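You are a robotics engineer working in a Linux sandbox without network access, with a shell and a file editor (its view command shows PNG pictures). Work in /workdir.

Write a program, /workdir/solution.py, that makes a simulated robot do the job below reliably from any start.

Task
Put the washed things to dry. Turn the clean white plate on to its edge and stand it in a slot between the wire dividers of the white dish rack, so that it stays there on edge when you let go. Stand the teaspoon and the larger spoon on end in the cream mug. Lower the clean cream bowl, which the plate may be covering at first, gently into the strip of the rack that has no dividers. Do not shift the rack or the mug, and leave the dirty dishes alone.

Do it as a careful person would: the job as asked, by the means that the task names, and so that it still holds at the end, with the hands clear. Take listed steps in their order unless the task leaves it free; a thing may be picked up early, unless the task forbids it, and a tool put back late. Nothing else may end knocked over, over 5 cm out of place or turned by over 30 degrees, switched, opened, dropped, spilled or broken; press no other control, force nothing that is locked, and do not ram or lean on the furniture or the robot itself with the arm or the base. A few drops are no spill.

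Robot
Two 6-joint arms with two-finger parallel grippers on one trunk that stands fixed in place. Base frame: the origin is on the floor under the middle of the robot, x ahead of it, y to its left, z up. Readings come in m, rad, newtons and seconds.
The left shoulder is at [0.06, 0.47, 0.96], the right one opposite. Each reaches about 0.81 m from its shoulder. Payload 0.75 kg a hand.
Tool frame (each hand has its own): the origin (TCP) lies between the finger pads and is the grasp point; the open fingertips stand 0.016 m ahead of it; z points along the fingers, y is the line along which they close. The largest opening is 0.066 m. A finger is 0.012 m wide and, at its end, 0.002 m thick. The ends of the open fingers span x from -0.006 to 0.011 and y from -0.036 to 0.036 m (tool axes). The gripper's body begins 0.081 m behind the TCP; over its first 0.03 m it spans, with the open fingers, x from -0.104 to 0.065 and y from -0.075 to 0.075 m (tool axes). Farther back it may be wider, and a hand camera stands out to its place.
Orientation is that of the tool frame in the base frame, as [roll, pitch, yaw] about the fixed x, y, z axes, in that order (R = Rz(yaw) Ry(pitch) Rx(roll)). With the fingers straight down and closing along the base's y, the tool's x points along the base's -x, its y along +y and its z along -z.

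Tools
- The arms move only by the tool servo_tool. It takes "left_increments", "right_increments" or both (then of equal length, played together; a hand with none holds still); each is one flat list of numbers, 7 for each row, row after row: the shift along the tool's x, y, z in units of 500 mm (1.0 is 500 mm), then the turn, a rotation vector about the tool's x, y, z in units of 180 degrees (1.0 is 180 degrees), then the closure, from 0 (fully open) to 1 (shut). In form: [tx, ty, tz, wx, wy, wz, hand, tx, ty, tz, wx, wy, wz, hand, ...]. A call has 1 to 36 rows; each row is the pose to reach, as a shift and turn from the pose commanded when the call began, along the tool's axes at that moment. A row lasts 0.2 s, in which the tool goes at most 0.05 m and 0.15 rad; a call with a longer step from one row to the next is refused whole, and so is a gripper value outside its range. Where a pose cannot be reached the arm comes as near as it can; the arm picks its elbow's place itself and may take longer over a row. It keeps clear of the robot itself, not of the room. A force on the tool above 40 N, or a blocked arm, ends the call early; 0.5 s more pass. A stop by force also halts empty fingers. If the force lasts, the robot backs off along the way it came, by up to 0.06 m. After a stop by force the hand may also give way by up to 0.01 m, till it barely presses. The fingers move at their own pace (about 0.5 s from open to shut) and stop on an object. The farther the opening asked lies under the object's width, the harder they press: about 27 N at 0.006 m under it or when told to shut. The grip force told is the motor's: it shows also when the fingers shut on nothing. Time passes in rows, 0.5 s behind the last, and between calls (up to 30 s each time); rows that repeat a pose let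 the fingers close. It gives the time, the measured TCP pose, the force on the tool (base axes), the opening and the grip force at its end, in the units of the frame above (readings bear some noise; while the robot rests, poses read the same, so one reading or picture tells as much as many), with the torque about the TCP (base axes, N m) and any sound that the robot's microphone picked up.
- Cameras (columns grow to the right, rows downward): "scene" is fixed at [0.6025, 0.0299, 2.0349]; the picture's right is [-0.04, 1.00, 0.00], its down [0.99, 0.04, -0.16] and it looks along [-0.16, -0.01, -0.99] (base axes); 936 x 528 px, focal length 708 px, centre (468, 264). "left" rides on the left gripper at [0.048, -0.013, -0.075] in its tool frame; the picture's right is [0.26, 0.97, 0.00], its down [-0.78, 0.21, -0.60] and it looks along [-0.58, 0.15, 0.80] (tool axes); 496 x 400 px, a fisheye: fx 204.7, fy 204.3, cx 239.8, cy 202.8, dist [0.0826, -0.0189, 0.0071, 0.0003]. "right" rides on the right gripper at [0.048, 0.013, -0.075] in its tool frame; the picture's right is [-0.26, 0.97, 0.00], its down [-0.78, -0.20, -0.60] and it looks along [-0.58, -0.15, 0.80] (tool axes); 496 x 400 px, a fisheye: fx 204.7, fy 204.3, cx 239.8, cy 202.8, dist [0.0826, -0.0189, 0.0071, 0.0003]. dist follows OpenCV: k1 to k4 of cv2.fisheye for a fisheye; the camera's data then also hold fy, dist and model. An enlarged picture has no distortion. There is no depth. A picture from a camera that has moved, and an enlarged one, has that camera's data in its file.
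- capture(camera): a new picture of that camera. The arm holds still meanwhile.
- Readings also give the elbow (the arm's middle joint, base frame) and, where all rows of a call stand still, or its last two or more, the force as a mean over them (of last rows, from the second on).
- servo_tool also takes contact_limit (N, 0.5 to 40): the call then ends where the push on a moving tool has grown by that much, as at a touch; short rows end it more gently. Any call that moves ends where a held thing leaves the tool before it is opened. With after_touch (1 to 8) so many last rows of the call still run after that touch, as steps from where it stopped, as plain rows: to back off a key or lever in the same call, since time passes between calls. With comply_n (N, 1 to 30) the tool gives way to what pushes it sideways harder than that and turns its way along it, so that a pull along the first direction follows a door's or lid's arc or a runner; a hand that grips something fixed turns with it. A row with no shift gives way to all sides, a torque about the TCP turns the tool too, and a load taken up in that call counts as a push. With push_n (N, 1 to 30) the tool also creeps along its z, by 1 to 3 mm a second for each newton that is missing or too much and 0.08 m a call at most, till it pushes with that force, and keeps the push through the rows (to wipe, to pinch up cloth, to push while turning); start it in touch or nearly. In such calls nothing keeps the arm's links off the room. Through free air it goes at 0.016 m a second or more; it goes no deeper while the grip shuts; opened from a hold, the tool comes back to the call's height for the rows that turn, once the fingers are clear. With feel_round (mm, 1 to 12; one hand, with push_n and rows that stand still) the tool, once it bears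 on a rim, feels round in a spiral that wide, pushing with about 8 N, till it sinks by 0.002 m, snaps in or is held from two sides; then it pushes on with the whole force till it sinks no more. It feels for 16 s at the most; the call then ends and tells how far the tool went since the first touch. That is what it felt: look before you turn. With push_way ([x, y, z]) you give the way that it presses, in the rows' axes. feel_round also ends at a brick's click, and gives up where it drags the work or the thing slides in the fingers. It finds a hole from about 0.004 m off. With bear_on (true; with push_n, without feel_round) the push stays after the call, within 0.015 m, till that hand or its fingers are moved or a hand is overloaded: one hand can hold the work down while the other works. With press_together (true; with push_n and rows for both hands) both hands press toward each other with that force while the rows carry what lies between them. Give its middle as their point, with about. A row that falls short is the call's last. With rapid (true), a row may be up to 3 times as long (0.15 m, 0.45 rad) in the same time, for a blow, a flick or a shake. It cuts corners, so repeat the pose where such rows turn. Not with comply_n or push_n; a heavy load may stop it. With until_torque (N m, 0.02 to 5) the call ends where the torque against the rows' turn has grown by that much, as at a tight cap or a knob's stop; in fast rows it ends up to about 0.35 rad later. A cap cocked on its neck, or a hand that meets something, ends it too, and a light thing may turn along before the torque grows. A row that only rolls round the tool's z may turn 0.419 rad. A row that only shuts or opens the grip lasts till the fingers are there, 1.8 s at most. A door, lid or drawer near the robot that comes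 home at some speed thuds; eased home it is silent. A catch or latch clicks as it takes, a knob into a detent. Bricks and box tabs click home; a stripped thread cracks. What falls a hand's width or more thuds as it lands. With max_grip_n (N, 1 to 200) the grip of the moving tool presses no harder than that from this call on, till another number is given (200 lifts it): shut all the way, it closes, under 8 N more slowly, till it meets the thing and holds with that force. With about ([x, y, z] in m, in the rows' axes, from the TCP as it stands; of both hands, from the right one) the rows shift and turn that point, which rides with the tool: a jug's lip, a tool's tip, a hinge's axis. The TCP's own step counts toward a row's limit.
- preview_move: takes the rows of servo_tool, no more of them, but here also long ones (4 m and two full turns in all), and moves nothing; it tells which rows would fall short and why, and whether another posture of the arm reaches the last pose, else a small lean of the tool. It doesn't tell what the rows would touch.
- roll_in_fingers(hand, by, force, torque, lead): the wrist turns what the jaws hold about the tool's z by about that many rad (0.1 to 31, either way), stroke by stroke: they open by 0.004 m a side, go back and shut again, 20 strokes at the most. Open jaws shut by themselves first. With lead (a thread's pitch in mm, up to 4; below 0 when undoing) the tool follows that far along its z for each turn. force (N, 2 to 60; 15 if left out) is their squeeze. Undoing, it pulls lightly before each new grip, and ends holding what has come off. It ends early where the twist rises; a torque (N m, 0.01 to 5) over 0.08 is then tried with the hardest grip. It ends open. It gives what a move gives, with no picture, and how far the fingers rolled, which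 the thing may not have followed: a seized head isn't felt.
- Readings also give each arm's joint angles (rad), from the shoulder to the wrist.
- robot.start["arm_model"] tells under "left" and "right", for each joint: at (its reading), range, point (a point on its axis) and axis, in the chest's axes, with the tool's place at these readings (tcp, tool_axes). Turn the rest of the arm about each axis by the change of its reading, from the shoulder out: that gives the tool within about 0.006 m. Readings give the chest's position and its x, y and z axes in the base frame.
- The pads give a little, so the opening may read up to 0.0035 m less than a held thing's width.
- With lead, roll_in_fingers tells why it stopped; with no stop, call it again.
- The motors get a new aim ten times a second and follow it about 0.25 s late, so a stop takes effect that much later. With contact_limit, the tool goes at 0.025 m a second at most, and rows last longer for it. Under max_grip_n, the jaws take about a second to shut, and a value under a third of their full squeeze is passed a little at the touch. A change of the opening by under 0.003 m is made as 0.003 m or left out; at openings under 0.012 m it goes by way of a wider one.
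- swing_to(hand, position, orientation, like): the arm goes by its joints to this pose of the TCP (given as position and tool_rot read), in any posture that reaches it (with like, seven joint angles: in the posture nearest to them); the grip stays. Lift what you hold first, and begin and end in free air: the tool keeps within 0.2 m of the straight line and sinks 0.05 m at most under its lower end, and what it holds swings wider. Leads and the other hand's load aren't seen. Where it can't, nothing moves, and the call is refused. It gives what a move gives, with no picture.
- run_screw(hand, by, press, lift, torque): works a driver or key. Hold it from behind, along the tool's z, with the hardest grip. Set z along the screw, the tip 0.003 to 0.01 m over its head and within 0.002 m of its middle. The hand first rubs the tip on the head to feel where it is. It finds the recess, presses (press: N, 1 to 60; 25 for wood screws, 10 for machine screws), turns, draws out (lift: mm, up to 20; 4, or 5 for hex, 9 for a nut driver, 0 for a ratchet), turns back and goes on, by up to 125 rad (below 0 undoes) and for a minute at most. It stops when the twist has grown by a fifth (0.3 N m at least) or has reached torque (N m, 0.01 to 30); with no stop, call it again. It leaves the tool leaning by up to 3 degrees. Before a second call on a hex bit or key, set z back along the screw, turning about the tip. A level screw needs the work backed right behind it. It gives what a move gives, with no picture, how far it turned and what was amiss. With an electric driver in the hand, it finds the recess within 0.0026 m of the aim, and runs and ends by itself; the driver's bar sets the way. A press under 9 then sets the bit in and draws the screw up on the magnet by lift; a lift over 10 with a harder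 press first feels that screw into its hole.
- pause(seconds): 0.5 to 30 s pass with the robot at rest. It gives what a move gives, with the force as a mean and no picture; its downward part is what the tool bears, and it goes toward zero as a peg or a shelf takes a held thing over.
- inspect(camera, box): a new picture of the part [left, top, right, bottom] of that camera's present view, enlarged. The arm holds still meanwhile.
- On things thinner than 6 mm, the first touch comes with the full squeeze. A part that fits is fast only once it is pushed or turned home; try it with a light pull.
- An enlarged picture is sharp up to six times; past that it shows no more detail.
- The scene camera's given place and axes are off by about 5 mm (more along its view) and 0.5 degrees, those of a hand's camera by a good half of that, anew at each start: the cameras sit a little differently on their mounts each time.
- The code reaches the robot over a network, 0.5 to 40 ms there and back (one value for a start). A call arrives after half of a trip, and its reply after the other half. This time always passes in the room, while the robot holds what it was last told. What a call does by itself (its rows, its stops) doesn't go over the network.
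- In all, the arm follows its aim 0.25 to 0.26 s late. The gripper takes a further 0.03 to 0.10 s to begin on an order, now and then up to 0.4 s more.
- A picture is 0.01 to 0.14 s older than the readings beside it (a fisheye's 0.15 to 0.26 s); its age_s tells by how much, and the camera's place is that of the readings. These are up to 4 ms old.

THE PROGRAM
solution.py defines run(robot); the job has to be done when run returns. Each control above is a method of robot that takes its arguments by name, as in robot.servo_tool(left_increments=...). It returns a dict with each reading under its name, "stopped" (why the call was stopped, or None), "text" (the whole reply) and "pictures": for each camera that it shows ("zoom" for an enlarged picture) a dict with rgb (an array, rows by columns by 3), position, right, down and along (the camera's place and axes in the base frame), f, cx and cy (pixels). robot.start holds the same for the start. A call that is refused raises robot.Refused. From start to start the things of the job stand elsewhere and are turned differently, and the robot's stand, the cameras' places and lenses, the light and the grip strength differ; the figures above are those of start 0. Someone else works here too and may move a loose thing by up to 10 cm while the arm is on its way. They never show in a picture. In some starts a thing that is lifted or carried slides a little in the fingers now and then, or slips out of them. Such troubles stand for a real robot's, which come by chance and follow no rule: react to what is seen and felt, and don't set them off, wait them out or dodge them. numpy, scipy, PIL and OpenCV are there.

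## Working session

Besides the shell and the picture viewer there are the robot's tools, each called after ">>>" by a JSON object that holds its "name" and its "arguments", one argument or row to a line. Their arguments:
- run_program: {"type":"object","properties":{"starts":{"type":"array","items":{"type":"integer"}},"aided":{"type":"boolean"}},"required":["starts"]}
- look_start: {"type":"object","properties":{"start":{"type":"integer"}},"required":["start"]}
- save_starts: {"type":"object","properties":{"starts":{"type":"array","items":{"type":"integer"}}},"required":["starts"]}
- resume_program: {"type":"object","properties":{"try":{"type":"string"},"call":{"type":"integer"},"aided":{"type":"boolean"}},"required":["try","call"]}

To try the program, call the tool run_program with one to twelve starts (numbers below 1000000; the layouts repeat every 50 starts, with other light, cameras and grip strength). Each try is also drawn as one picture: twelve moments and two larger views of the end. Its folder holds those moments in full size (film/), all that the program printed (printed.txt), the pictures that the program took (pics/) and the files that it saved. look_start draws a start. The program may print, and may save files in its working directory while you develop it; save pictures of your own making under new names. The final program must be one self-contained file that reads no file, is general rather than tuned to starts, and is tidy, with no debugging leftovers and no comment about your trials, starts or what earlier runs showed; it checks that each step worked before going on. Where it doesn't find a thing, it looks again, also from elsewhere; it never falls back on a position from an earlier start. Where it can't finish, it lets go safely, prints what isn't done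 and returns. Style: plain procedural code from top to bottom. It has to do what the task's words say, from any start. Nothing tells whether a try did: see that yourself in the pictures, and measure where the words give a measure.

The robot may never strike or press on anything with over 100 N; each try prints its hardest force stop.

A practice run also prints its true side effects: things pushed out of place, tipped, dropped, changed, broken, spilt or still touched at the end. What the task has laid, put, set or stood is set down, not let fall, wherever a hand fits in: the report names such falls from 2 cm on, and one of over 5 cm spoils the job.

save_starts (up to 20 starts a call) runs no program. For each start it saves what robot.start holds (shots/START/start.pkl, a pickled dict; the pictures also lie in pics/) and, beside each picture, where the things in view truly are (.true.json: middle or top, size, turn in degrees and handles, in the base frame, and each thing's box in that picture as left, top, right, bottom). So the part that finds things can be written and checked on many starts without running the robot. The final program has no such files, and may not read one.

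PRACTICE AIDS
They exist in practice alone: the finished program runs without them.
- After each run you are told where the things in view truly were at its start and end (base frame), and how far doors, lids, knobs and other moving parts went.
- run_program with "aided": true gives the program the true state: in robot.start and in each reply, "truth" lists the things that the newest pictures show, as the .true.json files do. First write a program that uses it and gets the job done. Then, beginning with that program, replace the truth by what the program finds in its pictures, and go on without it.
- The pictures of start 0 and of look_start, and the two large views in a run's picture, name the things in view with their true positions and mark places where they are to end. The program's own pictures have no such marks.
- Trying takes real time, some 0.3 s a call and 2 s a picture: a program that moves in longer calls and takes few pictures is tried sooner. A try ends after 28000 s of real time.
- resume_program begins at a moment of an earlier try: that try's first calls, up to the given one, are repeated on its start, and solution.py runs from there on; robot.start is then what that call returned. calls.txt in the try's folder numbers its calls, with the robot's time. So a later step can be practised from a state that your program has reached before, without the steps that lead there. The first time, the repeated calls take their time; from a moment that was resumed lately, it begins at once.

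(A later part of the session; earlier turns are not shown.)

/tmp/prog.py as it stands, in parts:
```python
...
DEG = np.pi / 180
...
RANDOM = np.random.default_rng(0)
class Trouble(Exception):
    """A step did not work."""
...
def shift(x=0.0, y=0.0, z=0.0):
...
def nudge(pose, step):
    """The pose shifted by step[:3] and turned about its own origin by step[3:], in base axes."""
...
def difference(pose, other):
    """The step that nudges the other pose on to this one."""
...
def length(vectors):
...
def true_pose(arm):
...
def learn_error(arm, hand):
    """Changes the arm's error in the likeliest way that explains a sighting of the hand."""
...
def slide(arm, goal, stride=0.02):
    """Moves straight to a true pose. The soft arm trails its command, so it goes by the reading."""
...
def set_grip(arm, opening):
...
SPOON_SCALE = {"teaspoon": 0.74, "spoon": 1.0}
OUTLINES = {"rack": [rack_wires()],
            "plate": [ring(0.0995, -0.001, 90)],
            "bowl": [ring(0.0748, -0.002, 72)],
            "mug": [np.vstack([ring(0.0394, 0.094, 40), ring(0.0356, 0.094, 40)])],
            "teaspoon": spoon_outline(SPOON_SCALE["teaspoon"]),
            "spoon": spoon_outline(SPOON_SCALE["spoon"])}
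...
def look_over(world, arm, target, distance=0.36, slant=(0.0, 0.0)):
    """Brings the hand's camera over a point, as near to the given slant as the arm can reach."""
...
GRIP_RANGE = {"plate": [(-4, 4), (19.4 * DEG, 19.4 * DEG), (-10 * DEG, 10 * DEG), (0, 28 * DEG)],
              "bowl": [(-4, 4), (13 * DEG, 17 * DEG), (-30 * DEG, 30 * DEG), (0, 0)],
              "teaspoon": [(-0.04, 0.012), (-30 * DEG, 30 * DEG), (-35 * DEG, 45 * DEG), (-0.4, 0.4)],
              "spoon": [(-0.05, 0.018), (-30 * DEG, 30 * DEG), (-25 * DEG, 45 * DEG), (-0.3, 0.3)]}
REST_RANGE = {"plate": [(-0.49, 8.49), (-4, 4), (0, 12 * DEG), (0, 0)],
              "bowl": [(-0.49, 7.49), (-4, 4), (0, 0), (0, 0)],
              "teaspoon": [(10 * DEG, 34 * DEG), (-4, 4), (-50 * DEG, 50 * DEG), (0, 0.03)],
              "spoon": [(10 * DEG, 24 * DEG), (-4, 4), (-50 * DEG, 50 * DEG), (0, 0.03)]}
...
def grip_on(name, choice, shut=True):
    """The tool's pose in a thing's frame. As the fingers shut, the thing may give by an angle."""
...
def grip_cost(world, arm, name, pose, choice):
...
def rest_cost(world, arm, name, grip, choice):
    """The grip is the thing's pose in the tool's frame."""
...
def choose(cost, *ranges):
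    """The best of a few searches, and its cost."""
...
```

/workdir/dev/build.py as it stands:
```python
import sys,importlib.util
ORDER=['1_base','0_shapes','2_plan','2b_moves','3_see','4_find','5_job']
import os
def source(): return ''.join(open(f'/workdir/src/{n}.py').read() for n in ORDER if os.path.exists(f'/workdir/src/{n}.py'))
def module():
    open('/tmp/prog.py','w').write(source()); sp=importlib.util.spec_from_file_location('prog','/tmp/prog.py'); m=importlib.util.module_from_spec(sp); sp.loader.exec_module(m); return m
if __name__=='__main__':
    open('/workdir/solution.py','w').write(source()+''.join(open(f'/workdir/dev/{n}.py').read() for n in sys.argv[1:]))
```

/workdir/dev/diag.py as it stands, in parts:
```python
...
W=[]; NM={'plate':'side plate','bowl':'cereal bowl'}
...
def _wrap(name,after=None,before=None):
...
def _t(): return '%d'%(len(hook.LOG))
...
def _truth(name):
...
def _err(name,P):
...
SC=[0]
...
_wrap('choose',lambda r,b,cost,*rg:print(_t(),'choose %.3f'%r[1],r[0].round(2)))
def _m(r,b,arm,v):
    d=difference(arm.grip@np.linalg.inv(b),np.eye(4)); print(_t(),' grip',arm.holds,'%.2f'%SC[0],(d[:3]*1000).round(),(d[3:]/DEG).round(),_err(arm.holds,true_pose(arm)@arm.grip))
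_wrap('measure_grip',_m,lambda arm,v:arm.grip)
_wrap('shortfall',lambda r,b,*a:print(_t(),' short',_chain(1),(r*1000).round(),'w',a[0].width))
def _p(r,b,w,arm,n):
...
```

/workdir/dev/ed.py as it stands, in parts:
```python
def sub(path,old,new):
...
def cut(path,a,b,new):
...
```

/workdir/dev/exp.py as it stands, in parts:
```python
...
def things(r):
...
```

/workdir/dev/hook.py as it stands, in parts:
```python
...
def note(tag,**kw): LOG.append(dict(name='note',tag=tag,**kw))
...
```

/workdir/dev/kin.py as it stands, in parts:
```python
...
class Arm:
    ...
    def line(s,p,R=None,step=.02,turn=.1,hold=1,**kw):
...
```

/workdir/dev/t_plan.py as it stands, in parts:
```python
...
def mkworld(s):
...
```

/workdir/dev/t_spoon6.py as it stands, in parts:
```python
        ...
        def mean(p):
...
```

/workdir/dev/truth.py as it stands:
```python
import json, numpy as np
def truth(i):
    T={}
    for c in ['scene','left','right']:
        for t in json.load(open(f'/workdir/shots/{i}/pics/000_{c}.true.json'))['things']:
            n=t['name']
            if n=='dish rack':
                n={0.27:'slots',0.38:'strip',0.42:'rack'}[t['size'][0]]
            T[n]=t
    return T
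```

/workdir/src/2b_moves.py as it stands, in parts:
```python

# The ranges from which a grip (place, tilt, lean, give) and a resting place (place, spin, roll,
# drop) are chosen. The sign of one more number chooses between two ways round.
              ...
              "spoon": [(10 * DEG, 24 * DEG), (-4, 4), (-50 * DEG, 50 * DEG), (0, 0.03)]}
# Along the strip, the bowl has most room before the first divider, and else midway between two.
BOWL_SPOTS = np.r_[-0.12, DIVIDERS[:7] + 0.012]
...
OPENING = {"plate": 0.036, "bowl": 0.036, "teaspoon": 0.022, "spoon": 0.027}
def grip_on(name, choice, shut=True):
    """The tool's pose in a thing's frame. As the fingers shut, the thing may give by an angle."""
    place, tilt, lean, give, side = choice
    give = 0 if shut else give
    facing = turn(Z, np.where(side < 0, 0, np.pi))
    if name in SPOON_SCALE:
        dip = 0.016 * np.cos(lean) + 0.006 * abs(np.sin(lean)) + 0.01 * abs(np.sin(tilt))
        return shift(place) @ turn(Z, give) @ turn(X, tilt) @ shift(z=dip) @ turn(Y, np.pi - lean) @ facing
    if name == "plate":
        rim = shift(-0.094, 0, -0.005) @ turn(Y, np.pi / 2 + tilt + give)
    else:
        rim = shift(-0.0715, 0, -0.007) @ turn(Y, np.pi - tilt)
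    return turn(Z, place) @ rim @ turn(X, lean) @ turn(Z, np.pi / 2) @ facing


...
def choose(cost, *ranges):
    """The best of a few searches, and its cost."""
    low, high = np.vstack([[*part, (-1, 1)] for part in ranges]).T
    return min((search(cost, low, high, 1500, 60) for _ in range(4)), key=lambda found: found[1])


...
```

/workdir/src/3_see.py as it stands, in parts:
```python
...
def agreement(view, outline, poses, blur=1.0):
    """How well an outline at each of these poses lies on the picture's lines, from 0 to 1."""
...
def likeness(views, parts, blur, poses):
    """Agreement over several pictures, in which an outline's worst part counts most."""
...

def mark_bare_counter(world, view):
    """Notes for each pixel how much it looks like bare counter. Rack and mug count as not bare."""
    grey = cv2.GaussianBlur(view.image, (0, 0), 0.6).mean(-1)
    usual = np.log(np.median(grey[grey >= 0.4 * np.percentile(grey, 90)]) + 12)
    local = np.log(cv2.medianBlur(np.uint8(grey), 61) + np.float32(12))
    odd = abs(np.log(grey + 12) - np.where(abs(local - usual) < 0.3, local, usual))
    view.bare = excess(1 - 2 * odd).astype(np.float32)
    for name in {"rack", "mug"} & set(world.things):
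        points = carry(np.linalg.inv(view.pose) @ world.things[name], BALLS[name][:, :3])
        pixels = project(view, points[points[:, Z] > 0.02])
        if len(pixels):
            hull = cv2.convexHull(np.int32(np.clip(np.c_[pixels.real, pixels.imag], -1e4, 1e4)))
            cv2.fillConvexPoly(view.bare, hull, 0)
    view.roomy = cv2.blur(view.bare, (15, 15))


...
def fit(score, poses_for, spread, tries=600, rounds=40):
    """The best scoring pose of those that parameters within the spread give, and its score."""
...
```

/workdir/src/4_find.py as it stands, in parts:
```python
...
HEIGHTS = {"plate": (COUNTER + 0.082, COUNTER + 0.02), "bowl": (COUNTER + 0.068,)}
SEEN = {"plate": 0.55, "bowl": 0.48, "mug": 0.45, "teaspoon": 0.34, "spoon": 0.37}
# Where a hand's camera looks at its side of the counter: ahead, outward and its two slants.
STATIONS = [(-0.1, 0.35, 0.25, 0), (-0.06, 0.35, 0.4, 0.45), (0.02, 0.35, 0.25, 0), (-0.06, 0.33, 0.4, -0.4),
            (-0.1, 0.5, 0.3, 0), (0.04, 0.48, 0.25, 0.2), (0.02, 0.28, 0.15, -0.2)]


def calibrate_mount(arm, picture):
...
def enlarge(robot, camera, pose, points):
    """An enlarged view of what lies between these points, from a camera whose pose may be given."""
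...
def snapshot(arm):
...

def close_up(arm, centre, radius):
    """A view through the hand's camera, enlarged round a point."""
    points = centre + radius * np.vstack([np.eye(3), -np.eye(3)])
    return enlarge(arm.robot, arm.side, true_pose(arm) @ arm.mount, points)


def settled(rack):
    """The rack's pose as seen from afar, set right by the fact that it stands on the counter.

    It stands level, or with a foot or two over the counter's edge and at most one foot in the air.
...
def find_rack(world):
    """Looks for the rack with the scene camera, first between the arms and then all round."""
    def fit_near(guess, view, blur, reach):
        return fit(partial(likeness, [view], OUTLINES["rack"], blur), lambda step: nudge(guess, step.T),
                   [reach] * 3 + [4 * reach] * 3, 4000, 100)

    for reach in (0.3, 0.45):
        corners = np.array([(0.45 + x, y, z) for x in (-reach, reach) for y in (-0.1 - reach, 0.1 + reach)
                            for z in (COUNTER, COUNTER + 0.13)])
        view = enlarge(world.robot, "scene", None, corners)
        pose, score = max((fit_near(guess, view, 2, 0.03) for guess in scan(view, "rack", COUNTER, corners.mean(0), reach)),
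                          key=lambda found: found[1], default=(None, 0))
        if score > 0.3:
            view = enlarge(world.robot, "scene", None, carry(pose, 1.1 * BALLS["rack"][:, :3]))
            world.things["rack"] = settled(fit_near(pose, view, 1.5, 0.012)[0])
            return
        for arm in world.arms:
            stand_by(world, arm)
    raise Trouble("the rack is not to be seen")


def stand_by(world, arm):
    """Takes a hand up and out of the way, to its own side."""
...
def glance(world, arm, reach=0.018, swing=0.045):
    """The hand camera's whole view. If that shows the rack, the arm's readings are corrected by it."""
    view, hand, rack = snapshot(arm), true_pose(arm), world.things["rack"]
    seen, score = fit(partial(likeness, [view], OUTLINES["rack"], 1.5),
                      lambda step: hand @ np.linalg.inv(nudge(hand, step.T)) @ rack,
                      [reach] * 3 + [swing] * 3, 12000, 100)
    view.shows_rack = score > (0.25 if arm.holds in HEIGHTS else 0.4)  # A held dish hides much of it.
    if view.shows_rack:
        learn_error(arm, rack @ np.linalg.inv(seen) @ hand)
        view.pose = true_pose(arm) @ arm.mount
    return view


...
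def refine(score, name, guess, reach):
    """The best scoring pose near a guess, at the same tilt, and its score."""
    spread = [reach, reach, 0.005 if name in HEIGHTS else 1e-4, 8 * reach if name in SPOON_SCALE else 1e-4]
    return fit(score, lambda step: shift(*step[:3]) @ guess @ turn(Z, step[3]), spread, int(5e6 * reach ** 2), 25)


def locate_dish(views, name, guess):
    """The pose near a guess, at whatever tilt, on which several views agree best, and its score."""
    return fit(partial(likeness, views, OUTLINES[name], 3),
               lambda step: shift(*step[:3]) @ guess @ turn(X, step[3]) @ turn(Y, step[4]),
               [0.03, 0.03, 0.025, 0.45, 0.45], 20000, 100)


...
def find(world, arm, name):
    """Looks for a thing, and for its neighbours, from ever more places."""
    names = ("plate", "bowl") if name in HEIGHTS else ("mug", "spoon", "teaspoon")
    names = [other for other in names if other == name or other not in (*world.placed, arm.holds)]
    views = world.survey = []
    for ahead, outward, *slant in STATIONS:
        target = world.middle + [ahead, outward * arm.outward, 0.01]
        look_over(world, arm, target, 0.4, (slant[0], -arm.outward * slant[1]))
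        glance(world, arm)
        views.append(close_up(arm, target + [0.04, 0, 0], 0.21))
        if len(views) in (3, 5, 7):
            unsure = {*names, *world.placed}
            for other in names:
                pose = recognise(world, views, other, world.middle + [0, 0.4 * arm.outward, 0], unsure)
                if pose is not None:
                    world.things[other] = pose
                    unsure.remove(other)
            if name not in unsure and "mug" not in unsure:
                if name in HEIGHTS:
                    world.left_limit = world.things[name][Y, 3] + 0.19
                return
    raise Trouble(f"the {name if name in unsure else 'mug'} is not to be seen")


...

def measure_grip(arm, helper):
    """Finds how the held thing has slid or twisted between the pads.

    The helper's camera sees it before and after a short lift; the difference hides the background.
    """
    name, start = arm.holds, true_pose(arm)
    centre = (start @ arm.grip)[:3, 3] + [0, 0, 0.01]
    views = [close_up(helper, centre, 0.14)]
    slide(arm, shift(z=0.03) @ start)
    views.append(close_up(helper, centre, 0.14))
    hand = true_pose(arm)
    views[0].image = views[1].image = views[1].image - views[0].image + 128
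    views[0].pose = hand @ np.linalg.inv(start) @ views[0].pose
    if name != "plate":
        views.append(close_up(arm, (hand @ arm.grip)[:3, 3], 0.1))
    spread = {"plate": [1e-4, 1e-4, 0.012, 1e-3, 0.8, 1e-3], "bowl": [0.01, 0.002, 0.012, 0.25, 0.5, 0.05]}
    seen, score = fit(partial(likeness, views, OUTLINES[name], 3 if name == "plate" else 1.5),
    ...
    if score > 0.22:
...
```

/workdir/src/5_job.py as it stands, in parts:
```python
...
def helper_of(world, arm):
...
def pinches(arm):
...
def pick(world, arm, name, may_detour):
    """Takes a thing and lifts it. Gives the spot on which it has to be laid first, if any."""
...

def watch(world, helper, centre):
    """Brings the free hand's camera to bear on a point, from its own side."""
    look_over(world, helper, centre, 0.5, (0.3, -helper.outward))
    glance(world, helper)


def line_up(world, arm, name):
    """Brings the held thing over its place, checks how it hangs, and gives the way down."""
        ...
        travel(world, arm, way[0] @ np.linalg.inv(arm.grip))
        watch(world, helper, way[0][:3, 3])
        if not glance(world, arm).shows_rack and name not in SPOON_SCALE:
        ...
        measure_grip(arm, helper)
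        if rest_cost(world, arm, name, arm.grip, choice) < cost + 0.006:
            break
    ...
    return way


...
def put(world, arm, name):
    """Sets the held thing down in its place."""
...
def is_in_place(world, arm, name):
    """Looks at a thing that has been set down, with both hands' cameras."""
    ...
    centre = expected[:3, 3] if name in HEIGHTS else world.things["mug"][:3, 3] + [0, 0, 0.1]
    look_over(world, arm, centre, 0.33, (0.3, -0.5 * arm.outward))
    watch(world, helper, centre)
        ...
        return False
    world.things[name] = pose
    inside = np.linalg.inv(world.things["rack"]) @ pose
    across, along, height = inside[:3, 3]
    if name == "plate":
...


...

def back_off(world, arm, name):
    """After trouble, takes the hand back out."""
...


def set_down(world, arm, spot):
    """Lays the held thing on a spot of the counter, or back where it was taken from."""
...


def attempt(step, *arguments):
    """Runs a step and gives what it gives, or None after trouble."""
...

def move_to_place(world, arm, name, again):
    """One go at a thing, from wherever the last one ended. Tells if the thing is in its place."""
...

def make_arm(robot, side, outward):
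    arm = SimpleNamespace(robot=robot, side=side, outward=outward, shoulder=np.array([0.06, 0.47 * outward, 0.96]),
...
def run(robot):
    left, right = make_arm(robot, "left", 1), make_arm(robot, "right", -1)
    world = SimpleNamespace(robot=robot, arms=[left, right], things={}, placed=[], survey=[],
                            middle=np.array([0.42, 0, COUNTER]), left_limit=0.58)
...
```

```bash
cd /workdir && cat > dev/t_side.py <<'E'
import sys; sys.path.insert(0,'/workdir/dev')
from t_plan import *
def one(s):
    w=mkworld(s); arm=w.arms[0]; pose=w.things['plate']; out=[]
    for side in(1,-1):
        def cost(c):
            g=c[:5].copy(); g[4]=side
            return grip_cost(w,arm,'plate',pose,g)+rest_cost(w,arm,'plate',np.linalg.inv(grip_on('plate',g)),c[5:])
        c,v=choose(cost,GRIP_RANGE['plate'],REST_RANGE['plate']); out.append('%.3f give%2.0f slot%d %+d'%(v,c[3]/DEG,round(c[5]),np.sign(c[9])))
    return '%2d yaw%4.0f '%(s,np.arctan2(w.things['rack'][1,0],w.things['rack'][0,0])/DEG)+' | '.join(out)
if __name__=='__main__':
    from multiprocessing import Pool
    R=Pool(2).map(one,eval(sys.argv[1]))
    for a,b in zip(R[::2],R[1::2]): print(a,'  ||',b)
E
OMP_NUM_THREADS=1 timeout 570 python3 dev/t_side.py "range(40)"
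```

```text
 0 yaw   0 0.018 give 0 slot8 -1 | 0.017 give 0 slot8 -1   ||  1 yaw 175 0.008 give 1 slot4 +1 | 0.005 give 0 slot4 +1
 2 yaw   0 0.004 give 0 slot7 -1 | 0.003 give 0 slot7 -1   ||  3 yaw   0 0.007 give 0 slot8 -1 | 0.007 give 0 slot8 -1
 4 yaw   0 0.003 give 0 slot7 -1 | 0.008 give15 slot7 -1   ||  5 yaw   0 0.004 give 0 slot7 -1 | 0.008 give16 slot7 -1
 6 yaw-179 0.008 give 0 slot4 +1 | 0.007 give 0 slot4 +1   ||  7 yaw   0 0.003 give 0 slot7 -1 | 0.008 give16 slot7 -1
 8 yaw   0 0.008 give 0 slot8 -1 | 0.007 give 0 slot8 -1   ||  9 yaw   0 0.018 give 0 slot8 -1 | 0.017 give 0 slot8 -1
10 yaw   0 0.008 give 0 slot8 -1 | 0.007 give 0 slot8 -1   || 11 yaw  90 0.014 give 0 slot1 -1 | 0.032 give28 slot8 -1
12 yaw   0 0.017 give 0 slot8 -1 | 0.016 give 0 slot8 -1   || 13 yaw   0 0.017 give 0 slot8 -1 | 0.016 give 0 slot8 -1
14 yaw  -3 0.010 give21 slot7 -1 | 0.009 give19 slot7 -1   || 15 yaw   0 0.004 give 0 slot7 -1 | 0.003 give 0 slot7 -1
16 yaw   1 0.010 give 0 slot8 -1 | 0.009 give 0 slot8 -1   || 17 yaw   0 0.004 give 0 slot7 -1 | 0.004 give 0 slot7 -1
18 yaw   4 0.010 give 0 slot8 -1 | 0.009 give 0 slot8 -1   || 19 yaw  -6 0.011 give22 slot7 -1 | 0.010 give19 slot7 -1
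20 yaw   0 0.008 give 0 slot8 -1 | 0.007 give 0 slot8 -1   || 21 yaw   0 0.003 give 0 slot7 -1 | 0.008 give16 slot7 -1
22 yaw   0 0.004 give 0 slot7 -1 | 0.008 give16 slot7 -1   || 23 yaw   1 0.005 give 1 slot7 -1 | 0.004 give 0 slot7 -1
24 yaw   0 0.004 give 0 slot7 -1 | 0.003 give 0 slot7 -1   || 25 yaw 174 0.004 give 0 slot4 +1 | 0.010 give19 slot4 +1
26 yaw   0 0.004 give 0 slot7 -1 | 0.003 give 0 slot7 -1   || 27 yaw-174 0.010 give 0 slot4 +1 | 0.010 give 0 slot4 +1
28 yaw   0 0.008 give 0 slot8 -1 | 0.007 give 0 slot8 -1   || 29 yaw   0 0.018 give 0 slot8 -1 | 0.017 give 0 slot8 -1
30 yaw   0 0.017 give 0 slot8 -1 | 0.016 give 0 slot8 -1   || 31 yaw   0 0.003 give 0 slot7 -1 | 0.008 give16 slot7 -1
32 yaw   0 0.007 give 0 slot8 -1 | 0.007 give 0 slot8 -1   || 33 yaw   0 0.007 give 0 slot8 -1 | 0.007 give 0 slot8 -1
34 yaw   0 0.004 give 0 slot7 -1 | 0.003 give 0 slot7 -1   || 35 yaw-176 0.009 give 0 slot4 +1 | 0.020 give26 slot4 +1
36 yaw   0 0.007 give 0 slot8 -1 | 0.007 give 0 slot8 -1   || 37 yaw   0 0.011 give23 slot7 -1 | 0.010 give19 slot7 -1
38 yaw   0 0.004 give 0 slot7 -1 | 0.008 give16 slot7 -1   || 39 yaw   0 0.008 give 0 slot8 -1 | 0.007 give 0 slot8 -1
```

```bash
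cd /workdir && cp -r src src_old2 && python3 - <<'E'
import sys; sys.path.insert(0,'/workdir/dev')
from ed import *
M='src/2b_moves.py'; F='src/4_find.py'; J='src/5_job.py'; S='src/3_see.py'
cut(M,'# The ranges from which a grip','# Along the strip','''# The ranges from which a grip (place, tilt, lean, give, side) and a resting place (place, spin, roll,
# drop, side) are chosen. The sign of side chooses between two ways round. The plate is always taken
# so that the hand's camera sees its face.
ROUND, NONE, EITHER = (-4, 4), (0, 0), (-1, 1)
GRIP_RANGE = {"plate": [ROUND, (19.4 * DEG, 19.4 * DEG), (-10 * DEG, 10 * DEG), (0, 28 * DEG), NONE],
              "bowl": [ROUND, (13 * DEG, 17 * DEG), (-30 * DEG, 30 * DEG), NONE, EITHER],
              "teaspoon": [(-0.04, 0.012), (-30 * DEG, 30 * DEG), (-35 * DEG, 45 * DEG), (-0.4, 0.4), EITHER],
              "spoon": [(-0.05, 0.018), (-30 * DEG, 30 * DEG), (-25 * DEG, 45 * DEG), (-0.3, 0.3), EITHER]}
REST_RANGE = {"plate": [(-0.49, 8.49), ROUND, (0, 12 * DEG), NONE, EITHER],
              "bowl": [(-0.49, 7.49), ROUND, NONE, NONE, NONE],
              "teaspoon": [(10 * DEG, 34 * DEG), ROUND, (-50 * DEG, 50 * DEG), (0, 0.03), NONE],
              "spoon": [(10 * DEG, 24 * DEG), ROUND, (-50 * DEG, 50 * DEG), (0, 0.03), NONE]}
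''')
sub(M,'low, high = np.vstack([[*part, (-1, 1)] for part in ranges]).T','low, high = np.vstack(ranges).T')
sub(M,'rim = shift(-0.094, 0, -0.005)','rim = shift(-0.091, 0, -0.006)')
sub(F,'0.005 if name in HEIGHTS else 1e-4, 8','0.002 if name in HEIGHTS else 1e-4, 8')
sub(F,'''            world.things["rack"] = settled(fit_near(pose, view, 1.5, 0.012)[0])
''','''            pose = fit_near(pose, view, 1.5, 0.012)[0]
            world.things["rack"] = settled(pose)
            offset = (world.things["rack"] - pose) @ [0, 0, 0.08, 1]
            world.overhead = shift(*offset[:3]) @ view.pose
''')
sub(F,'''def close_up(arm, centre, radius):
    """A view through the hand's camera, enlarged round a point."""
    points = centre + radius * np.vstack([np.eye(3), -np.eye(3)])
    return enlarge(arm.robot, arm.side, true_pose(arm) @ arm.mount, points)
''','''def close_up(arm, centre, radius):
    """A view through the hand's camera, enlarged round a point."""
    return enlarge(arm.robot, arm.side, true_pose(arm) @ arm.mount, centre + radius * STAR)


def from_above(world, centre, radius):
    """A view through the scene camera, enlarged round a point."""
    return enlarge(world.robot, "scene", world.overhead, centre + radius * STAR)
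''')
sub(F,'''(0.02, 0.28, 0.15, -0.2)]
''','''(0.02, 0.28, 0.15, -0.2)]
STAR = np.vstack([np.eye(3), -np.eye(3)])
''')
sub(F,'view.shows_rack = score > (0.25 if arm.holds in HEIGHTS else 0.4)  # A held dish hides much of it.','view.shows_rack = score > (0.3 if arm.holds else 0.4)  # Shut fingers and their load hide much of it.')
sub(F,'''    return fit(partial(likeness, views, OUTLINES[name], 3),
               lambda step''','''    def score(poses):  # Seen on edge, a rim fits any straight line.
        return np.mean([agreement(view, OUTLINES[name][0], poses, 3) * np.minimum(4 * facing(view, poses), 1)
                        for view in views], 0)

    return fit(score, lambda step''')
sub(S,'def mark_bare_counter','''def facing(view, poses):
    """The cosine between the line of sight and the axis of a dish at each of these poses."""
    local = np.linalg.inv(view.pose) @ poses
    return abs((local[..., :3, Z] * local[..., :3, 3]).sum(-1)) / length(local[..., :3, 3])


def mark_bare_counter''')
s=open(F).read(); s=s[:s.index('def measure_grip')]+'''def fit_grip(name, hand, grip, pairs, own, reach):
    """The hand's pose and the grip that best explain two outside cameras' views and the hand's own."""
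    outline, blur = OUTLINES[name], 3 if name == "plate" else 1.5
    spread = np.r_[[reach] * 3, SLIP[name]]

    def poses_for(step):
        held = hand @ nudge(np.eye(4), step[3:].T) @ grip
        return np.array([held, shift(*step[:3]) @ held])

    def score(poses):
        outside = sum(likeness(pair, outline, blur, poses[1]) for pair in pairs)
        return (outside + likeness([own], outline, 1.5, poses[0])) / 3

    (held, seen), value = fit(score, poses_for, spread, 12000, 150)
    return seen @ np.linalg.inv(held) @ hand, np.linalg.inv(hand) @ held, value


def measure_grip(world, arm, helper, reach):
    """Finds how the held thing has slid or twisted between the pads, and where it truly hangs.

    Two cameras see it before and after a short lift; the difference hides the background.
    """
    start = true_pose(arm)
    centre = (start @ arm.grip)[:3, 3] + [0, 0, 0.01]
    before = close_up(helper, centre, 0.14), from_above(world, centre, 0.14)
    slide(arm, shift(z=0.03) @ start @ shift(y=0.01))
    after = close_up(helper, centre, 0.14), from_above(world, centre, 0.14)
    hand = true_pose(arm)
    for old, new in zip(before, after):
        old.image = new.image = new.image - old.image + 128
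        old.pose = hand @ np.linalg.inv(start) @ old.pose
    own = snapshot(arm) if arm.holds == "plate" else close_up(arm, (hand @ arm.grip)[:3, 3], 0.1)
    hand, grip, score = fit_grip(arm.holds, hand, arm.grip, list(zip(before, after)), own, reach)
    if score > 0.2:
        arm.grip = grip
        learn_error(arm, hand)
'''; open(F,'w').write(s)
sub(F,'''# Where a hand's camera looks''','''# How far a held thing may slide along, and twist about, the tool's axes.
SLIP = {"plate": (1e-4, 1e-4, 0.012, 0.2, 0.8, 0.04), "bowl": (0.01, 0.002, 0.012, 0.25, 0.5, 0.05),
        **dict.fromkeys(SPOON_SCALE, (0.02, 0.003, 0.01, 0.05, 0.7, 0.08))}
# Where a hand's camera looks''')
sub(F,'''                    world.things[other] = pose
                    unsure.remove(other)''','''                    world.things[other] = pose
                    world.known.add(other)
                    unsure.remove(other)''')
cut(J,'def watch(','def line_up','''def watch(world, helper, centre):
    """Brings the free hand's camera to bear on a point, from its own side. Tells if it sees the rack."""
    look_over(world, helper, centre, 0.5, (RANDOM.uniform(0.2, 0.4), -helper.outward))
    return glance(world, helper).shows_rack


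''')
cut(J,'        watch(world, helper, way[0][:3, 3])','        if rest_cost(world','''        shown = watch(world, helper, way[0][:3, 3]), glance(world, arm).shows_rack
        if not any(shown) and name in HEIGHTS:
            stand_by(world, helper)
            stand_by(world, arm)
            find_rack(world)
            raise Trouble("the rack was not seen in its place")
        measure_grip(world, arm, helper, 0.005 if all(shown) else 0.015)
''')
sub(J,'''    look_over(world, arm, centre, 0.33, (0.3, -0.5 * arm.outward))''','''    look_over(world, arm, centre, 0.33, (RANDOM.uniform(0.2, 0.4), -0.5 * arm.outward))''')
sub(J,'''    world.things[name] = pose
    inside = np''','''    world.things[name] = pose
    world.known.add(name)
    inside = np''')
cut(J,'def back_off','def set_down','''def is_by_its_place(world, name):
    """Tells if a thing was last known to be in or over the rack or the mug."""
    x, y, _ = (np.linalg.inv(world.things["rack" if name in HEIGHTS else "mug"]) @ world.things[name])[:3, 3]
    return abs(x) < 0.15 and abs(y) < 0.2 if name in HEIGHTS else np.hypot(x, y) < 0.04


def back_off(world, arm, name):
    """After trouble, takes the hand back out."""
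    if arm.holds and not pinches(arm):
        arm.holds, world.things[name] = None, true_pose(arm) @ arm.grip
    if not arm.holds:
        set_grip(arm, OPENING[name])
    if arm.retreat is not None:
        goal, arm.retreat = arm.retreat, None
        slide(arm, goal, 0.012)


''')
cut(J,'def move_to_place','def make_arm','''def move_to_place(world, arm, name):
    """One go at a thing, from wherever the last one ended. Tells if the thing is in its place."""
    stand_by(world, helper_of(world, arm))
    if not arm.holds:
        if name in world.things and is_by_its_place(world, name):
            if is_in_place(world, arm, name):
                return True
            stand_by(world, helper_of(world, arm))
        if name not in world.known:
            find(world, arm, name)
        spot = pick(world, arm, name, True)
        if spot is not None:
            set_down(world, arm, spot)
            pick(world, arm, name, False)
    put(world, arm, name)
    return is_in_place(world, arm, name)


def put_to_dry(world, arm, name):
    """Has several goes at a thing. If it won't go in from one grip, it is put back and taken anew."""
    for go in range(1, 10):
        if arm.holds not in (None, name):
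            return
        if attempt(move_to_place, world, arm, name):
            world.placed.append(name)
            return
        world.known.discard(name)
        attempt(back_off, world, arm, name)
        if arm.holds and go % 3 == 0:
            attempt(set_down, world, arm, world.things[name])
            attempt(back_off, world, arm, name)


''')
sub(J,'things={}, placed=[], survey=[],','things={}, known=set(), placed=[], survey=[],')
D='dev/diag.py'
cut(D,'def _m(r,b,arm,v)',"_wrap('shortfall'","""def _m(r,b,w,arm,h,reach):
    d=difference(arm.grip@np.linalg.inv(b[0]),np.eye(4)); print(_t(),' grip',arm.holds,'%.2f'%SC[0],(d[:3]*1000).round(),(d[3:]/DEG).round(),'hand',(difference(true_pose(arm),FG[0])[:3]*1000).round(),_err(arm.holds,true_pose(arm)@arm.grip))
_wrap('measure_grip',_m,lambda w,arm,h,r:(arm.grip,))
FG=[0]
def _fg(name,hand,grip,pairs,own,reach):
    FG[0]=hand; hook.note('fit_grip',thing=name,hand_pose=hand,grip=grip,pairs=[[(v.picture,v.pose) for v in p] for p in pairs],own=(own.picture,own.pose),reach=reach,true=_truth(name),rack=W[0].things['rack'])
_wrap('fit_grip',None,_fg)
""")
E
grep -n "facing" src/*.py; python3 dev/build.py diag; python3 -c "
import sys; sys.path.insert(0,'dev'); import build; build.module(); print('ok')"; OMP_NUM_THREADS=1 python3 dev/t_inplace.py "[20,22]"
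```

```text
src/2_plan.py:141:        facing = turn(X, aside) @ turn(Y, np.pi - ahead)
src/2_plan.py:142:        return shift(*target) @ facing @ shift(-arm.mount[X, 3], 0, -arm.mount[Z, 3] - back)
src/2b_moves.py:25:    facing = turn(Z, np.where(side < 0, 0, np.pi))
src/2b_moves.py:28:        return shift(place) @ turn(Z, give) @ turn(X, tilt) @ shift(z=dip) @ turn(Y, np.pi - lean) @ facing
src/2b_moves.py:33:    return turn(Z, place) @ rim @ turn(X, lean) @ turn(Z, np.pi / 2) @ facing
src/3_see.py:71:def facing(view, poses):
src/4_find.py:126:        return np.mean([agreement(view, OUTLINES[name][0], poses, 3) * np.minimum(4 * facing(view, poses), 1)
ok
20 0 0.40 [ 44. 162. 122.] [0.03 0.98 0.18] err [ 2.  3. -1.] 81
20 2 0.33 [ 52. 134. 120.] [-0.03  0.98  0.17] err [ 0.  7. -2.] 81
20 51 0.33 [ 42.  18. 121.] [ 0.05 -1.    0.05] err [ 4.  8. -3.] 92
20 59 0.40 [ 43. 163. 121.] [0.02 0.99 0.17] err [ 0.  2. -2.] 81
20 72 0.36 [ 43. 130. 121.] [0.01 0.99 0.15] err [-0.  3. -1.] 81
22 3 0.40 [ 44. 159. 119.] [-0.02  0.99  0.12] err [-1.  2. -3.] 81
22 6 0.38 [ 55.  24. 122.] [-0.01 -1.    0.05] err [ 2.  5. -1.] 90
22 7 0.33 [ 50. 154. 127.] [-0.14  0.93  0.34] err [ 1. 27.  4.] 81
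22 8 0.38 [ 44. 159. 119.] [-0.01  0.99  0.13] err [ 0.  2. -3.] 81
22 10 0.39 [ 51. 162. 120.] [0.01 0.99 0.17] err [ 1.  6. -2.] 81
22 25 0.39 [ 55.  21. 122.] [ 0.03 -1.    0.07] err [ 1.  7. -2.] 87
22 111 0.44 [ 39. 158. 118.] [-0.    0.99  0.15] err [-1.  1.  2.] 84
```

```bash
cd /workdir && sed -i 's/^def facing(view, poses)/def openness(view, poses)/' src/3_see.py && sed -i 's/4 \* facing(view, poses)/4 * openness(view, poses)/' src/4_find.py && python3 dev/build.py diag && python3 -m pyflakes /tmp/prog.py 2>/dev/null | head
```

```text
(no output)
```

>>> {"name": "run_program", "arguments": {
  "starts": [5,6,111,12,13,64],
  "aided": true
}}

```text
start 5: the program ran to its end; ended at 857 s after 641 calls; force stops 1, the hardest at 49 N; side effects: none; picture: runs/023_start5/film.png
truly, at the start (base frame, m): side plate middle [0.46, 0.43, 0.972], turned -90.0 degrees; dish rack top [0.448, 0.09, 0.924], turned -90.0 degrees; teaspoon middle [0.395, -0.385, 0.907], turned 169.0 degrees; spoon middle [0.309, -0.295, 0.909], turned -180.0 degrees; cereal bowl middle [0.46, 0.43, 0.934], turned -90.0 degrees; dish rack top [0.317, 0.05, 0.924], turned -90.0 degrees; dish cloth middle [0.39, -0.697, 0.904], its own corners [[0.253, -0.58, 0.903], [0.267, -0.831, 0.904], [0.526, -0.817, 0.905], [0.509, -0.561, 0.903]], 100% lying open; mug middle [0.48, -0.268, 0.947], turned -90.0 degrees; dish rack middle [0.4, 0.05, 0.963], turned -90.0 degrees; dishwasher program dial middle [0.263, -0.363, 0.782], turned to 0.0 degrees (shut 0.0, open 240.0); dishwasher power button middle [0.272, -0.305, 0.776], slid to -0.0 (shut 0.0, open 0.002)
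truly, at the end (base frame, m): side plate middle [0.446, 0.167, 1.021], turned -10.0 degrees; dish rack top [0.448, 0.09, 0.924], turned -90.0 degrees; teaspoon middle [0.492, -0.232, 0.968], turned -75.0 degrees; drying mug top [0.48, -0.25, 0.907], turned -90.0 degrees; spoon middle [0.504, -0.235, 0.989], turned -177.0 degrees; cereal bowl middle [0.322, -0.074, 0.958], turned -149.0 degrees; dish rack top [0.317, 0.05, 0.924], turned -90.0 degrees; spray bottle trigger middle [0.364, 0.711, 1.125], turned to -0.0 degrees (shut 0.0, open 20.0); spray bottle middle [0.4, 0.705, 1.035], turned -10.0 degrees; mug middle [0.48, -0.268, 0.947], turned -90.0 degrees; front ring knob middle [0.613, -0.309, 0.913], turned to 0.0 degrees (shut 0.0, open 270.0)
truly, parts that move: dishwasher program dial turns from 0 (shut) to 240 (open) degrees: 0 at the start, 0 to 0 on the way, 0 at the end; dishwasher power button slides from 0 (shut) to 2 (open) mm: -0 at the start, -0 to -0 on the way, -0 at the end; front ring knob turns from 0 (shut) to 270 (open) degrees: 0 at the start, 0 to 0 on the way, 0 at the end; spray bottle trigger turns from 0 (shut) to 20 (open) degrees: -0 at the start, -0 to -0 on the way, -0 at the end; back ring knob turns from 0 (shut) to 270 (open) degrees: 0 at the start, 0 to 0 on the way, 0 at the end; kitchen scale tare button slides from 0 (shut) to 2 (open) mm: -0 at the start, -0 to -0 on the way, -0 at the end; top drawer slides from 0 (shut) to 475 (open) mm: 0 at the start, 0 to 0 on the way, 0 at the end; second drawer slides from 0 (shut) to 475 (open) mm: 0 at the start, 0 to 0 on the way, 0 at the end

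start 6: the program ran to its end; ended at 709 s after 512 calls; force stops 0; side effects: none; picture: runs/023_start6/film.png
truly, at the start (base frame, m): side plate middle [0.51, 0.38, 0.972], turned -90.0 degrees; dish rack top [0.395, -0.035, 0.924], turned 91.0 degrees; teaspoon middle [0.375, -0.436, 0.907], turned 174.0 degrees; spoon middle [0.359, -0.345, 0.909], turned -180.0 degrees; dish rack top [0.525, 0.007, 0.924], turned 91.0 degrees; spray bottle trigger middle [0.414, 0.661, 1.125], turned to -0.0 degrees (shut 0.0, open 20.0); spray bottle middle [0.45, 0.655, 1.035], turned -10.0 degrees; mug middle [0.526, -0.393, 0.947], turned -80.0 degrees; dishwasher program dial middle [0.313, -0.413, 0.782], turned to 0.0 degrees (shut 0.0, open 240.0); kitchen scale tare button middle [0.349, 0.765, 0.919], slid to -0.0 (shut 0.0, open 0.002); dish cloth middle [0.44, -0.747, 0.904], its own corners [[0.303, -0.63, 0.903], [0.317, -0.881, 0.904], [0.576, -0.867, 0.905], [0.559, -0.611, 0.903]], 100% lying open; kitchen scale middle [0.435, 0.82, 0.909], turned -90.0 degrees
truly, at the end (base frame, m): side plate middle [0.411, -0.032, 1.022], turned 1.0 degrees; dish rack top [0.395, -0.035, 0.924], turned 91.0 degrees; teaspoon middle [0.531, -0.352, 0.972], turned -115.0 degrees; spoon middle [0.517, -0.348, 0.984], turned -89.0 degrees; cereal bowl middle [0.518, 0.129, 0.958], turned -91.0 degrees; dish rack top [0.525, 0.007, 0.924], turned 91.0 degrees; mug middle [0.526, -0.393, 0.947], turned -80.0 degrees; spray bottle middle [0.45, 0.655, 1.035], turned -10.0 degrees; front ring knob middle [0.663, -0.359, 0.913], turned to 0.0 degrees (shut 0.0, open 270.0); dishwasher program dial middle [0.313, -0.413, 0.782], turned to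 0.0 degrees (shut 0.0, open 240.0)
truly, parts that move: spray bottle trigger turns from 0 (shut) to 20 (open) degrees: -0 at the start, -0 to -0 on the way, -0 at the end; dishwasher program dial turns from 0 (shut) to 240 (open) degrees: 0 at the start, 0 to 0 on the way, 0 at the end; kitchen scale tare button slides from 0 (shut) to 2 (open) mm: -0 at the start, -0 to -0 on the way, -0 at the end; back ring knob turns from 0 (shut) to 270 (open) degrees: 0 at the start, 0 to 0 on the way, 0 at the end; front ring knob turns from 0 (shut) to 270 (open) degrees: 0 at the start, 0 to 0 on the way, 0 at the end; top drawer slides from 0 (shut) to 475 (open) mm: 0 at the start, 0 to 0 on the way, 0 at the end; kettle switch turns from 0 (shut) to 14 (open) degrees: 0 at the start, 0 to 0 on the way, 0 at the end; second drawer slides from 0 (shut) to 475 (open) mm: 0 at the start, 0 to 0 on the way, 0 at the end

start 111: the program ran to its end; ended at 711 s after 500 calls; force stops 0; side effects: none; picture: runs/023_start111/film.png
truly, at the start (base frame, m): side plate middle [0.46, 0.33, 0.972], turned -90.0 degrees; dish rack top [0.376, 0.097, 0.913], turned 0.0 degrees; teaspoon middle [0.309, -0.33, 0.907], turned -14.0 degrees; spoon middle [0.309, -0.395, 0.909], turned -180.0 degrees; dish rack top [0.416, -0.034, 0.915], turned 0.0 degrees; spray bottle trigger middle [0.364, 0.611, 1.125], turned to -0.0 degrees (shut 0.0, open 20.0); spray bottle middle [0.4, 0.605, 1.035], turned -10.0 degrees; mug middle [0.508, -0.36, 0.947], turned -81.0 degrees; kitchen scale tare button middle [0.299, 0.715, 0.919], slid to -0.0 (shut 0.0, open 0.002); kitchen scale middle [0.385, 0.77, 0.909], turned -90.0 degrees; front ring knob middle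 [0.613, -0.409, 0.913], turned to 0.0 degrees (shut 0.0, open 270.0); kettle switch middle [0.596, 0.668, 0.938], turned to 0.0 degrees (shut 0.0, open 14.0); dish cloth middle [0.39, -0.797, 0.904], its own corners [[0.253, -0.68, 0.903], [0.267, -0.931, 0.904], [0.526, -0.917, 0.905], [0.509, -0.661, 0.903]], 100% lying open; back ring knob middle [0.613, -0.289, 0.913], turned to 0.0 degrees (shut 0.0, open 270.0)
truly, at the end (base frame, m): side plate middle [0.502, 0.085, 1.015], turned 92.0 degrees; dish rack top [0.375, 0.098, 0.913], turned 0.0 degrees; teaspoon middle [0.511, -0.318, 0.972], turned -115.0 degrees; drying mug top [0.505, -0.342, 0.907], turned -81.0 degrees; spoon middle [0.529, -0.37, 0.993], turned 143.0 degrees; cereal bowl middle [0.377, -0.026, 0.947], turned -128.0 degrees; dish rack top [0.415, -0.033, 0.915], turned 0.0 degrees; spray bottle middle [0.4, 0.605, 1.035], turned -10.0 degrees; mug middle [0.508, -0.36, 0.947], turned -81.0 degrees; front ring knob middle [0.613, -0.409, 0.913], turned to 0.0 degrees (shut 0.0, open 270.0); back ring knob middle [0.613, -0.289, 0.913], turned to 0.0 degrees (shut 0.0, open 270.0); kettle switch middle [0.596, 0.668, 0.938], turned to 0.0 degrees (shut 0.0, open 14.0); kitchen scale middle [0.385, 0.77, 0.909], turned -90.0 degrees
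truly, parts that move: spray bottle trigger turns from 0 (shut) to 20 (open) degrees: -0 at the start, -0 to -0 on the way, -0 at the end; kitchen scale tare button slides from 0 (shut) to 2 (open) mm: -0 at the start, -0 to -0 on the way, -0 at the end; front ring knob turns from 0 (shut) to 270 (open) degrees: 0 at the start, 0 to 0 on the way, 0 at the end; kettle switch turns from 0 (shut) to 14 (open) degrees: 0 at the start, 0 to 0 on the way, 0 at the end; back ring knob turns from 0 (shut) to 270 (open) degrees: 0 at the start, 0 to 0 on the way, 0 at the end; dishwasher program dial turns from 0 (shut) to 240 (open) degrees: 0 at the start, 0 to 0 on the way, 0 at the end; kettle lid turns from 0 (shut) to 82 (open) degrees: -0 at the start, -0 to -0 on the way, -0 at the end; top drawer slides from 0 (shut) to 475 (open) mm: 0 at the start, 0 to 0 on the way, 0 at the end

start 12: the program ran to its end; ended at 533 s after 451 calls; force stops 0; side effects: none; picture: runs/023_start12/film.png
truly, at the start (base frame, m): side plate middle [0.51, 0.33, 0.972], turned -90.0 degrees; teaspoon middle [0.362, -0.458, 0.907], turned -4.0 degrees; spoon middle [0.359, -0.395, 0.909], turned -180.0 degrees; cereal bowl middle [0.51, 0.33, 0.934], turned -90.0 degrees; dish rack top [0.367, -0.05, 0.924], turned -90.0 degrees; spray bottle trigger middle [0.414, 0.611, 1.125], turned to -0.0 degrees (shut 0.0, open 20.0); spray bottle middle [0.45, 0.605, 1.035], turned -10.0 degrees; mug middle [0.523, -0.399, 0.947], turned -75.0 degrees; kitchen scale tare button middle [0.349, 0.715, 0.919], slid to -0.0 (shut 0.0, open 0.002); dishwasher program dial middle [0.313, -0.463, 0.782], turned to 0.0 degrees (shut 0.0, open 240.0); kitchen scale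 middle [0.435, 0.77, 0.909], turned -90.0 degrees; dish cloth middle [0.44, -0.797, 0.904], its own corners [[0.303, -0.68, 0.903], [0.317, -0.931, 0.904], [0.576, -0.917, 0.905], [0.559, -0.661, 0.903]], 100% lying open; front ring knob middle [0.663, -0.409, 0.913], turned to 0.0 degrees (shut 0.0, open 270.0)
truly, at the end (base frame, m): side plate middle [0.504, 0.097, 1.02], turned -8.0 degrees; dish rack top [0.498, -0.01, 0.924], turned -90.0 degrees; teaspoon middle [0.525, -0.358, 0.973], turned -108.0 degrees; drying mug top [0.518, -0.382, 0.907], turned -75.0 degrees; spoon middle [0.505, -0.358, 0.983], turned -69.0 degrees; cereal bowl middle [0.388, -0.048, 0.968], turned -120.0 degrees; dish rack top [0.367, -0.05, 0.924], turned -90.0 degrees; spray bottle trigger middle [0.414, 0.611, 1.125], turned to -0.0 degrees (shut 0.0, open 20.0); mug middle [0.523, -0.399, 0.947], turned -75.0 degrees; spray bottle middle [0.45, 0.605, 1.035], turned -10.0 degrees; front ring knob middle [0.663, -0.409, 0.913], turned to 0.0 degrees (shut 0.0, open 270.0); cooker hood low fan button middle [0.654, -0.479, 1.562], slid to -0.0 (shut 0.0, open 0.002); dishwasher program dial middle [0.313, -0.463, 0.782], turned to 0.0 degrees (shut 0.0, open 240.0); cooker hood light button middle [0.654, -0.429, 1.562], slid to -0.0 (shut 0.0, open 0.002); cooker hood high fan button middle [0.654, -0.514, 1.562], slid to -0.0 (shut 0.0, open 0.002)
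truly, parts that move: spray bottle trigger turns from 0 (shut) to 20 (open) degrees: -0 at the start, -0 to -0 on the way, -0 at the end; kitchen scale tare button slides from 0 (shut) to 2 (open) mm: -0 at the start, -0 to -0 on the way, -0 at the end; dishwasher program dial turns from 0 (shut) to 240 (open) degrees: 0 at the start, 0 to 0 on the way, 0 at the end; front ring knob turns from 0 (shut) to 270 (open) degrees: 0 at the start, 0 to 0 on the way, 0 at the end; cooker hood low fan button slides from 0 (shut) to 2 (open) mm: -0 at the start, -0 to -0 on the way, -0 at the end; cooker hood high fan button slides from 0 (shut) to 2 (open) mm: -0 at the start, -0 to -0 on the way, -0 at the end; cooker hood light button slides from 0 (shut) to 2 (open) mm: -0 at the start, -0 to -0 on the way, -0 at the end; top drawer slides from 0 (shut) to 475 (open) mm: 0 at the start, 0 to 0 on the way, 0 at the end

start 13: the program ran to its end; ended at 643 s after 523 calls; force stops 0; side effects: none; picture: runs/023_start13/film.png
truly, at the start (base frame, m): side plate middle [0.51, 0.33, 0.972], turned -90.0 degrees; dish rack top [0.498, -0.01, 0.924], turned -90.0 degrees; teaspoon middle [0.444, -0.492, 0.907], turned 10.0 degrees; spoon middle [0.359, -0.395, 0.909], turned -180.0 degrees; dish rack top [0.367, -0.05, 0.924], turned -90.0 degrees; spray bottle middle [0.45, 0.605, 1.035], turned -10.0 degrees; mug middle [0.552, -0.366, 0.947], turned 81.0 degrees; kitchen scale tare button middle [0.349, 0.715, 0.919], slid to -0.0 (shut 0.0, open 0.002); dishwasher program dial middle [0.313, -0.463, 0.782], turned to 0.0 degrees (shut 0.0, open 240.0); kitchen scale middle [0.435, 0.77, 0.909], turned -90.0 degrees; dish cloth middle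 [0.44, -0.797, 0.904], its own corners [[0.303, -0.68, 0.903], [0.317, -0.931, 0.904], [0.576, -0.917, 0.905], [0.559, -0.661, 0.903]], 100% lying open; front ring knob middle [0.663, -0.409, 0.913], turned to 0.0 degrees (shut 0.0, open 270.0)
truly, at the end (base frame, m): side plate middle [0.505, 0.096, 1.02], turned -8.0 degrees; dish rack top [0.498, -0.011, 0.924], turned -90.0 degrees; teaspoon middle [0.566, -0.373, 0.97], turned -132.0 degrees; drying mug top [0.549, -0.384, 0.907], turned 81.0 degrees; spoon middle [0.536, -0.358, 0.985], turned -84.0 degrees; cereal bowl middle [0.373, -0.044, 0.958], turned -146.0 degrees; dish rack top [0.367, -0.051, 0.924], turned -90.0 degrees; spray bottle middle [0.45, 0.605, 1.035], turned -10.0 degrees; mug middle [0.552, -0.366, 0.947], turned 81.0 degrees; front ring knob middle [0.663, -0.409, 0.913], turned to 0.0 degrees (shut 0.0, open 270.0); dishwasher program dial middle [0.313, -0.463, 0.782], turned to 0.0 degrees (shut 0.0, open 240.0)
truly, parts that move: kitchen scale tare button slides from 0 (shut) to 2 (open) mm: -0 at the start, -0 to -0 on the way, -0 at the end; dishwasher program dial turns from 0 (shut) to 240 (open) degrees: 0 at the start, 0 to 0 on the way, 0 at the end; front ring knob turns from 0 (shut) to 270 (open) degrees: 0 at the start, 0 to 0 on the way, 0 at the end; spray bottle trigger turns from 0 (shut) to 20 (open) degrees: -0 at the start, -0 to -0 on the way, -0 at the end; back ring knob turns from 0 (shut) to 270 (open) degrees: 0 at the start, 0 to 0 on the way, 0 at the end; top drawer slides from 0 (shut) to 475 (open) mm: 0 at the start, 0 to 0 on the way, 0 at the end; second drawer slides from 0 (shut) to 475 (open) mm: 0 at the start, 0 to 0 on the way, 0 at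 the end; kettle switch turns from 0 (shut) to 14 (open) degrees: 0 at the start, 0 to 0 on the way, 0 at the end

start 64: the program ran to its end; ended at 635 s after 520 calls; force stops 0; side effects: none; picture: runs/023_start64/film.png
truly, at the start (base frame, m): side plate middle [0.46, 0.43, 0.972], turned -90.0 degrees; dish rack top [0.458, 0.12, 0.924], turned -93.0 degrees; teaspoon middle [0.37, -0.27, 0.907], turned -180.0 degrees; drying mug top [0.501, -0.28, 0.907], turned -90.0 degrees; spoon middle [0.309, -0.295, 0.909], turned -180.0 degrees; dish rack top [0.325, 0.088, 0.924], turned -93.0 degrees; dish rack middle [0.408, 0.083, 0.963], turned -93.0 degrees; mug middle [0.501, -0.298, 0.947], turned -90.0 degrees; dish cloth middle [0.39, -0.697, 0.904], its own corners [[0.253, -0.58, 0.903], [0.267, -0.831, 0.904], [0.526, -0.817, 0.905], [0.509, -0.561, 0.903]], 100% lying open; front ring knob middle [0.613, -0.309, 0.913], turned to 0.0 degrees (shut 0.0, open 270.0)
truly, at the end (base frame, m): side plate middle [0.459, 0.195, 1.02], turned -11.0 degrees; dish rack top [0.458, 0.118, 0.924], turned -93.0 degrees; teaspoon middle [0.512, -0.264, 0.968], turned -73.0 degrees; drying mug top [0.501, -0.28, 0.907], turned -90.0 degrees; spoon middle [0.523, -0.295, 0.983], turned 154.0 degrees; cereal bowl middle [0.324, -0.032, 0.958], turned -137.0 degrees; dish rack top [0.325, 0.086, 0.924], turned -93.0 degrees; spray bottle middle [0.4, 0.705, 1.035], turned -10.0 degrees; mug middle [0.501, -0.298, 0.947], turned -90.0 degrees; front ring knob middle [0.613, -0.309, 0.913], turned to 0.0 degrees (shut 0.0, open 270.0); back ring knob middle [0.613, -0.189, 0.913], turned to 0.0 degrees (shut 0.0, open 270.0)
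truly, parts that move: front ring knob turns from 0 (shut) to 270 (open) degrees: 0 at the start, 0 to 0 on the way, 0 at the end; dishwasher program dial turns from 0 (shut) to 240 (open) degrees: 0 at the start, 0 to 0 on the way, 0 at the end; spray bottle trigger turns from 0 (shut) to 20 (open) degrees: -0 at the start, -0 to -0 on the way, -0 at the end; kitchen scale tare button slides from 0 (shut) to 2 (open) mm: -0 at the start, -0 to -0 on the way, -0 at the end; back ring knob turns from 0 (shut) to 270 (open) degrees: 0 at the start, 0 to 0 on the way, 0 at the end; top drawer slides from 0 (shut) to 475 (open) mm: 0 at the start, 0 to 0 on the way, 0 at the end; kettle switch turns from 0 (shut) to 14 (open) degrees: 0 at the start, 0 to 0 on the way, 0 at the end; second drawer slides from 0 (shut) to 475 (open) mm: 0 at the start, 0 to 0 on the way, 0 at the end
```

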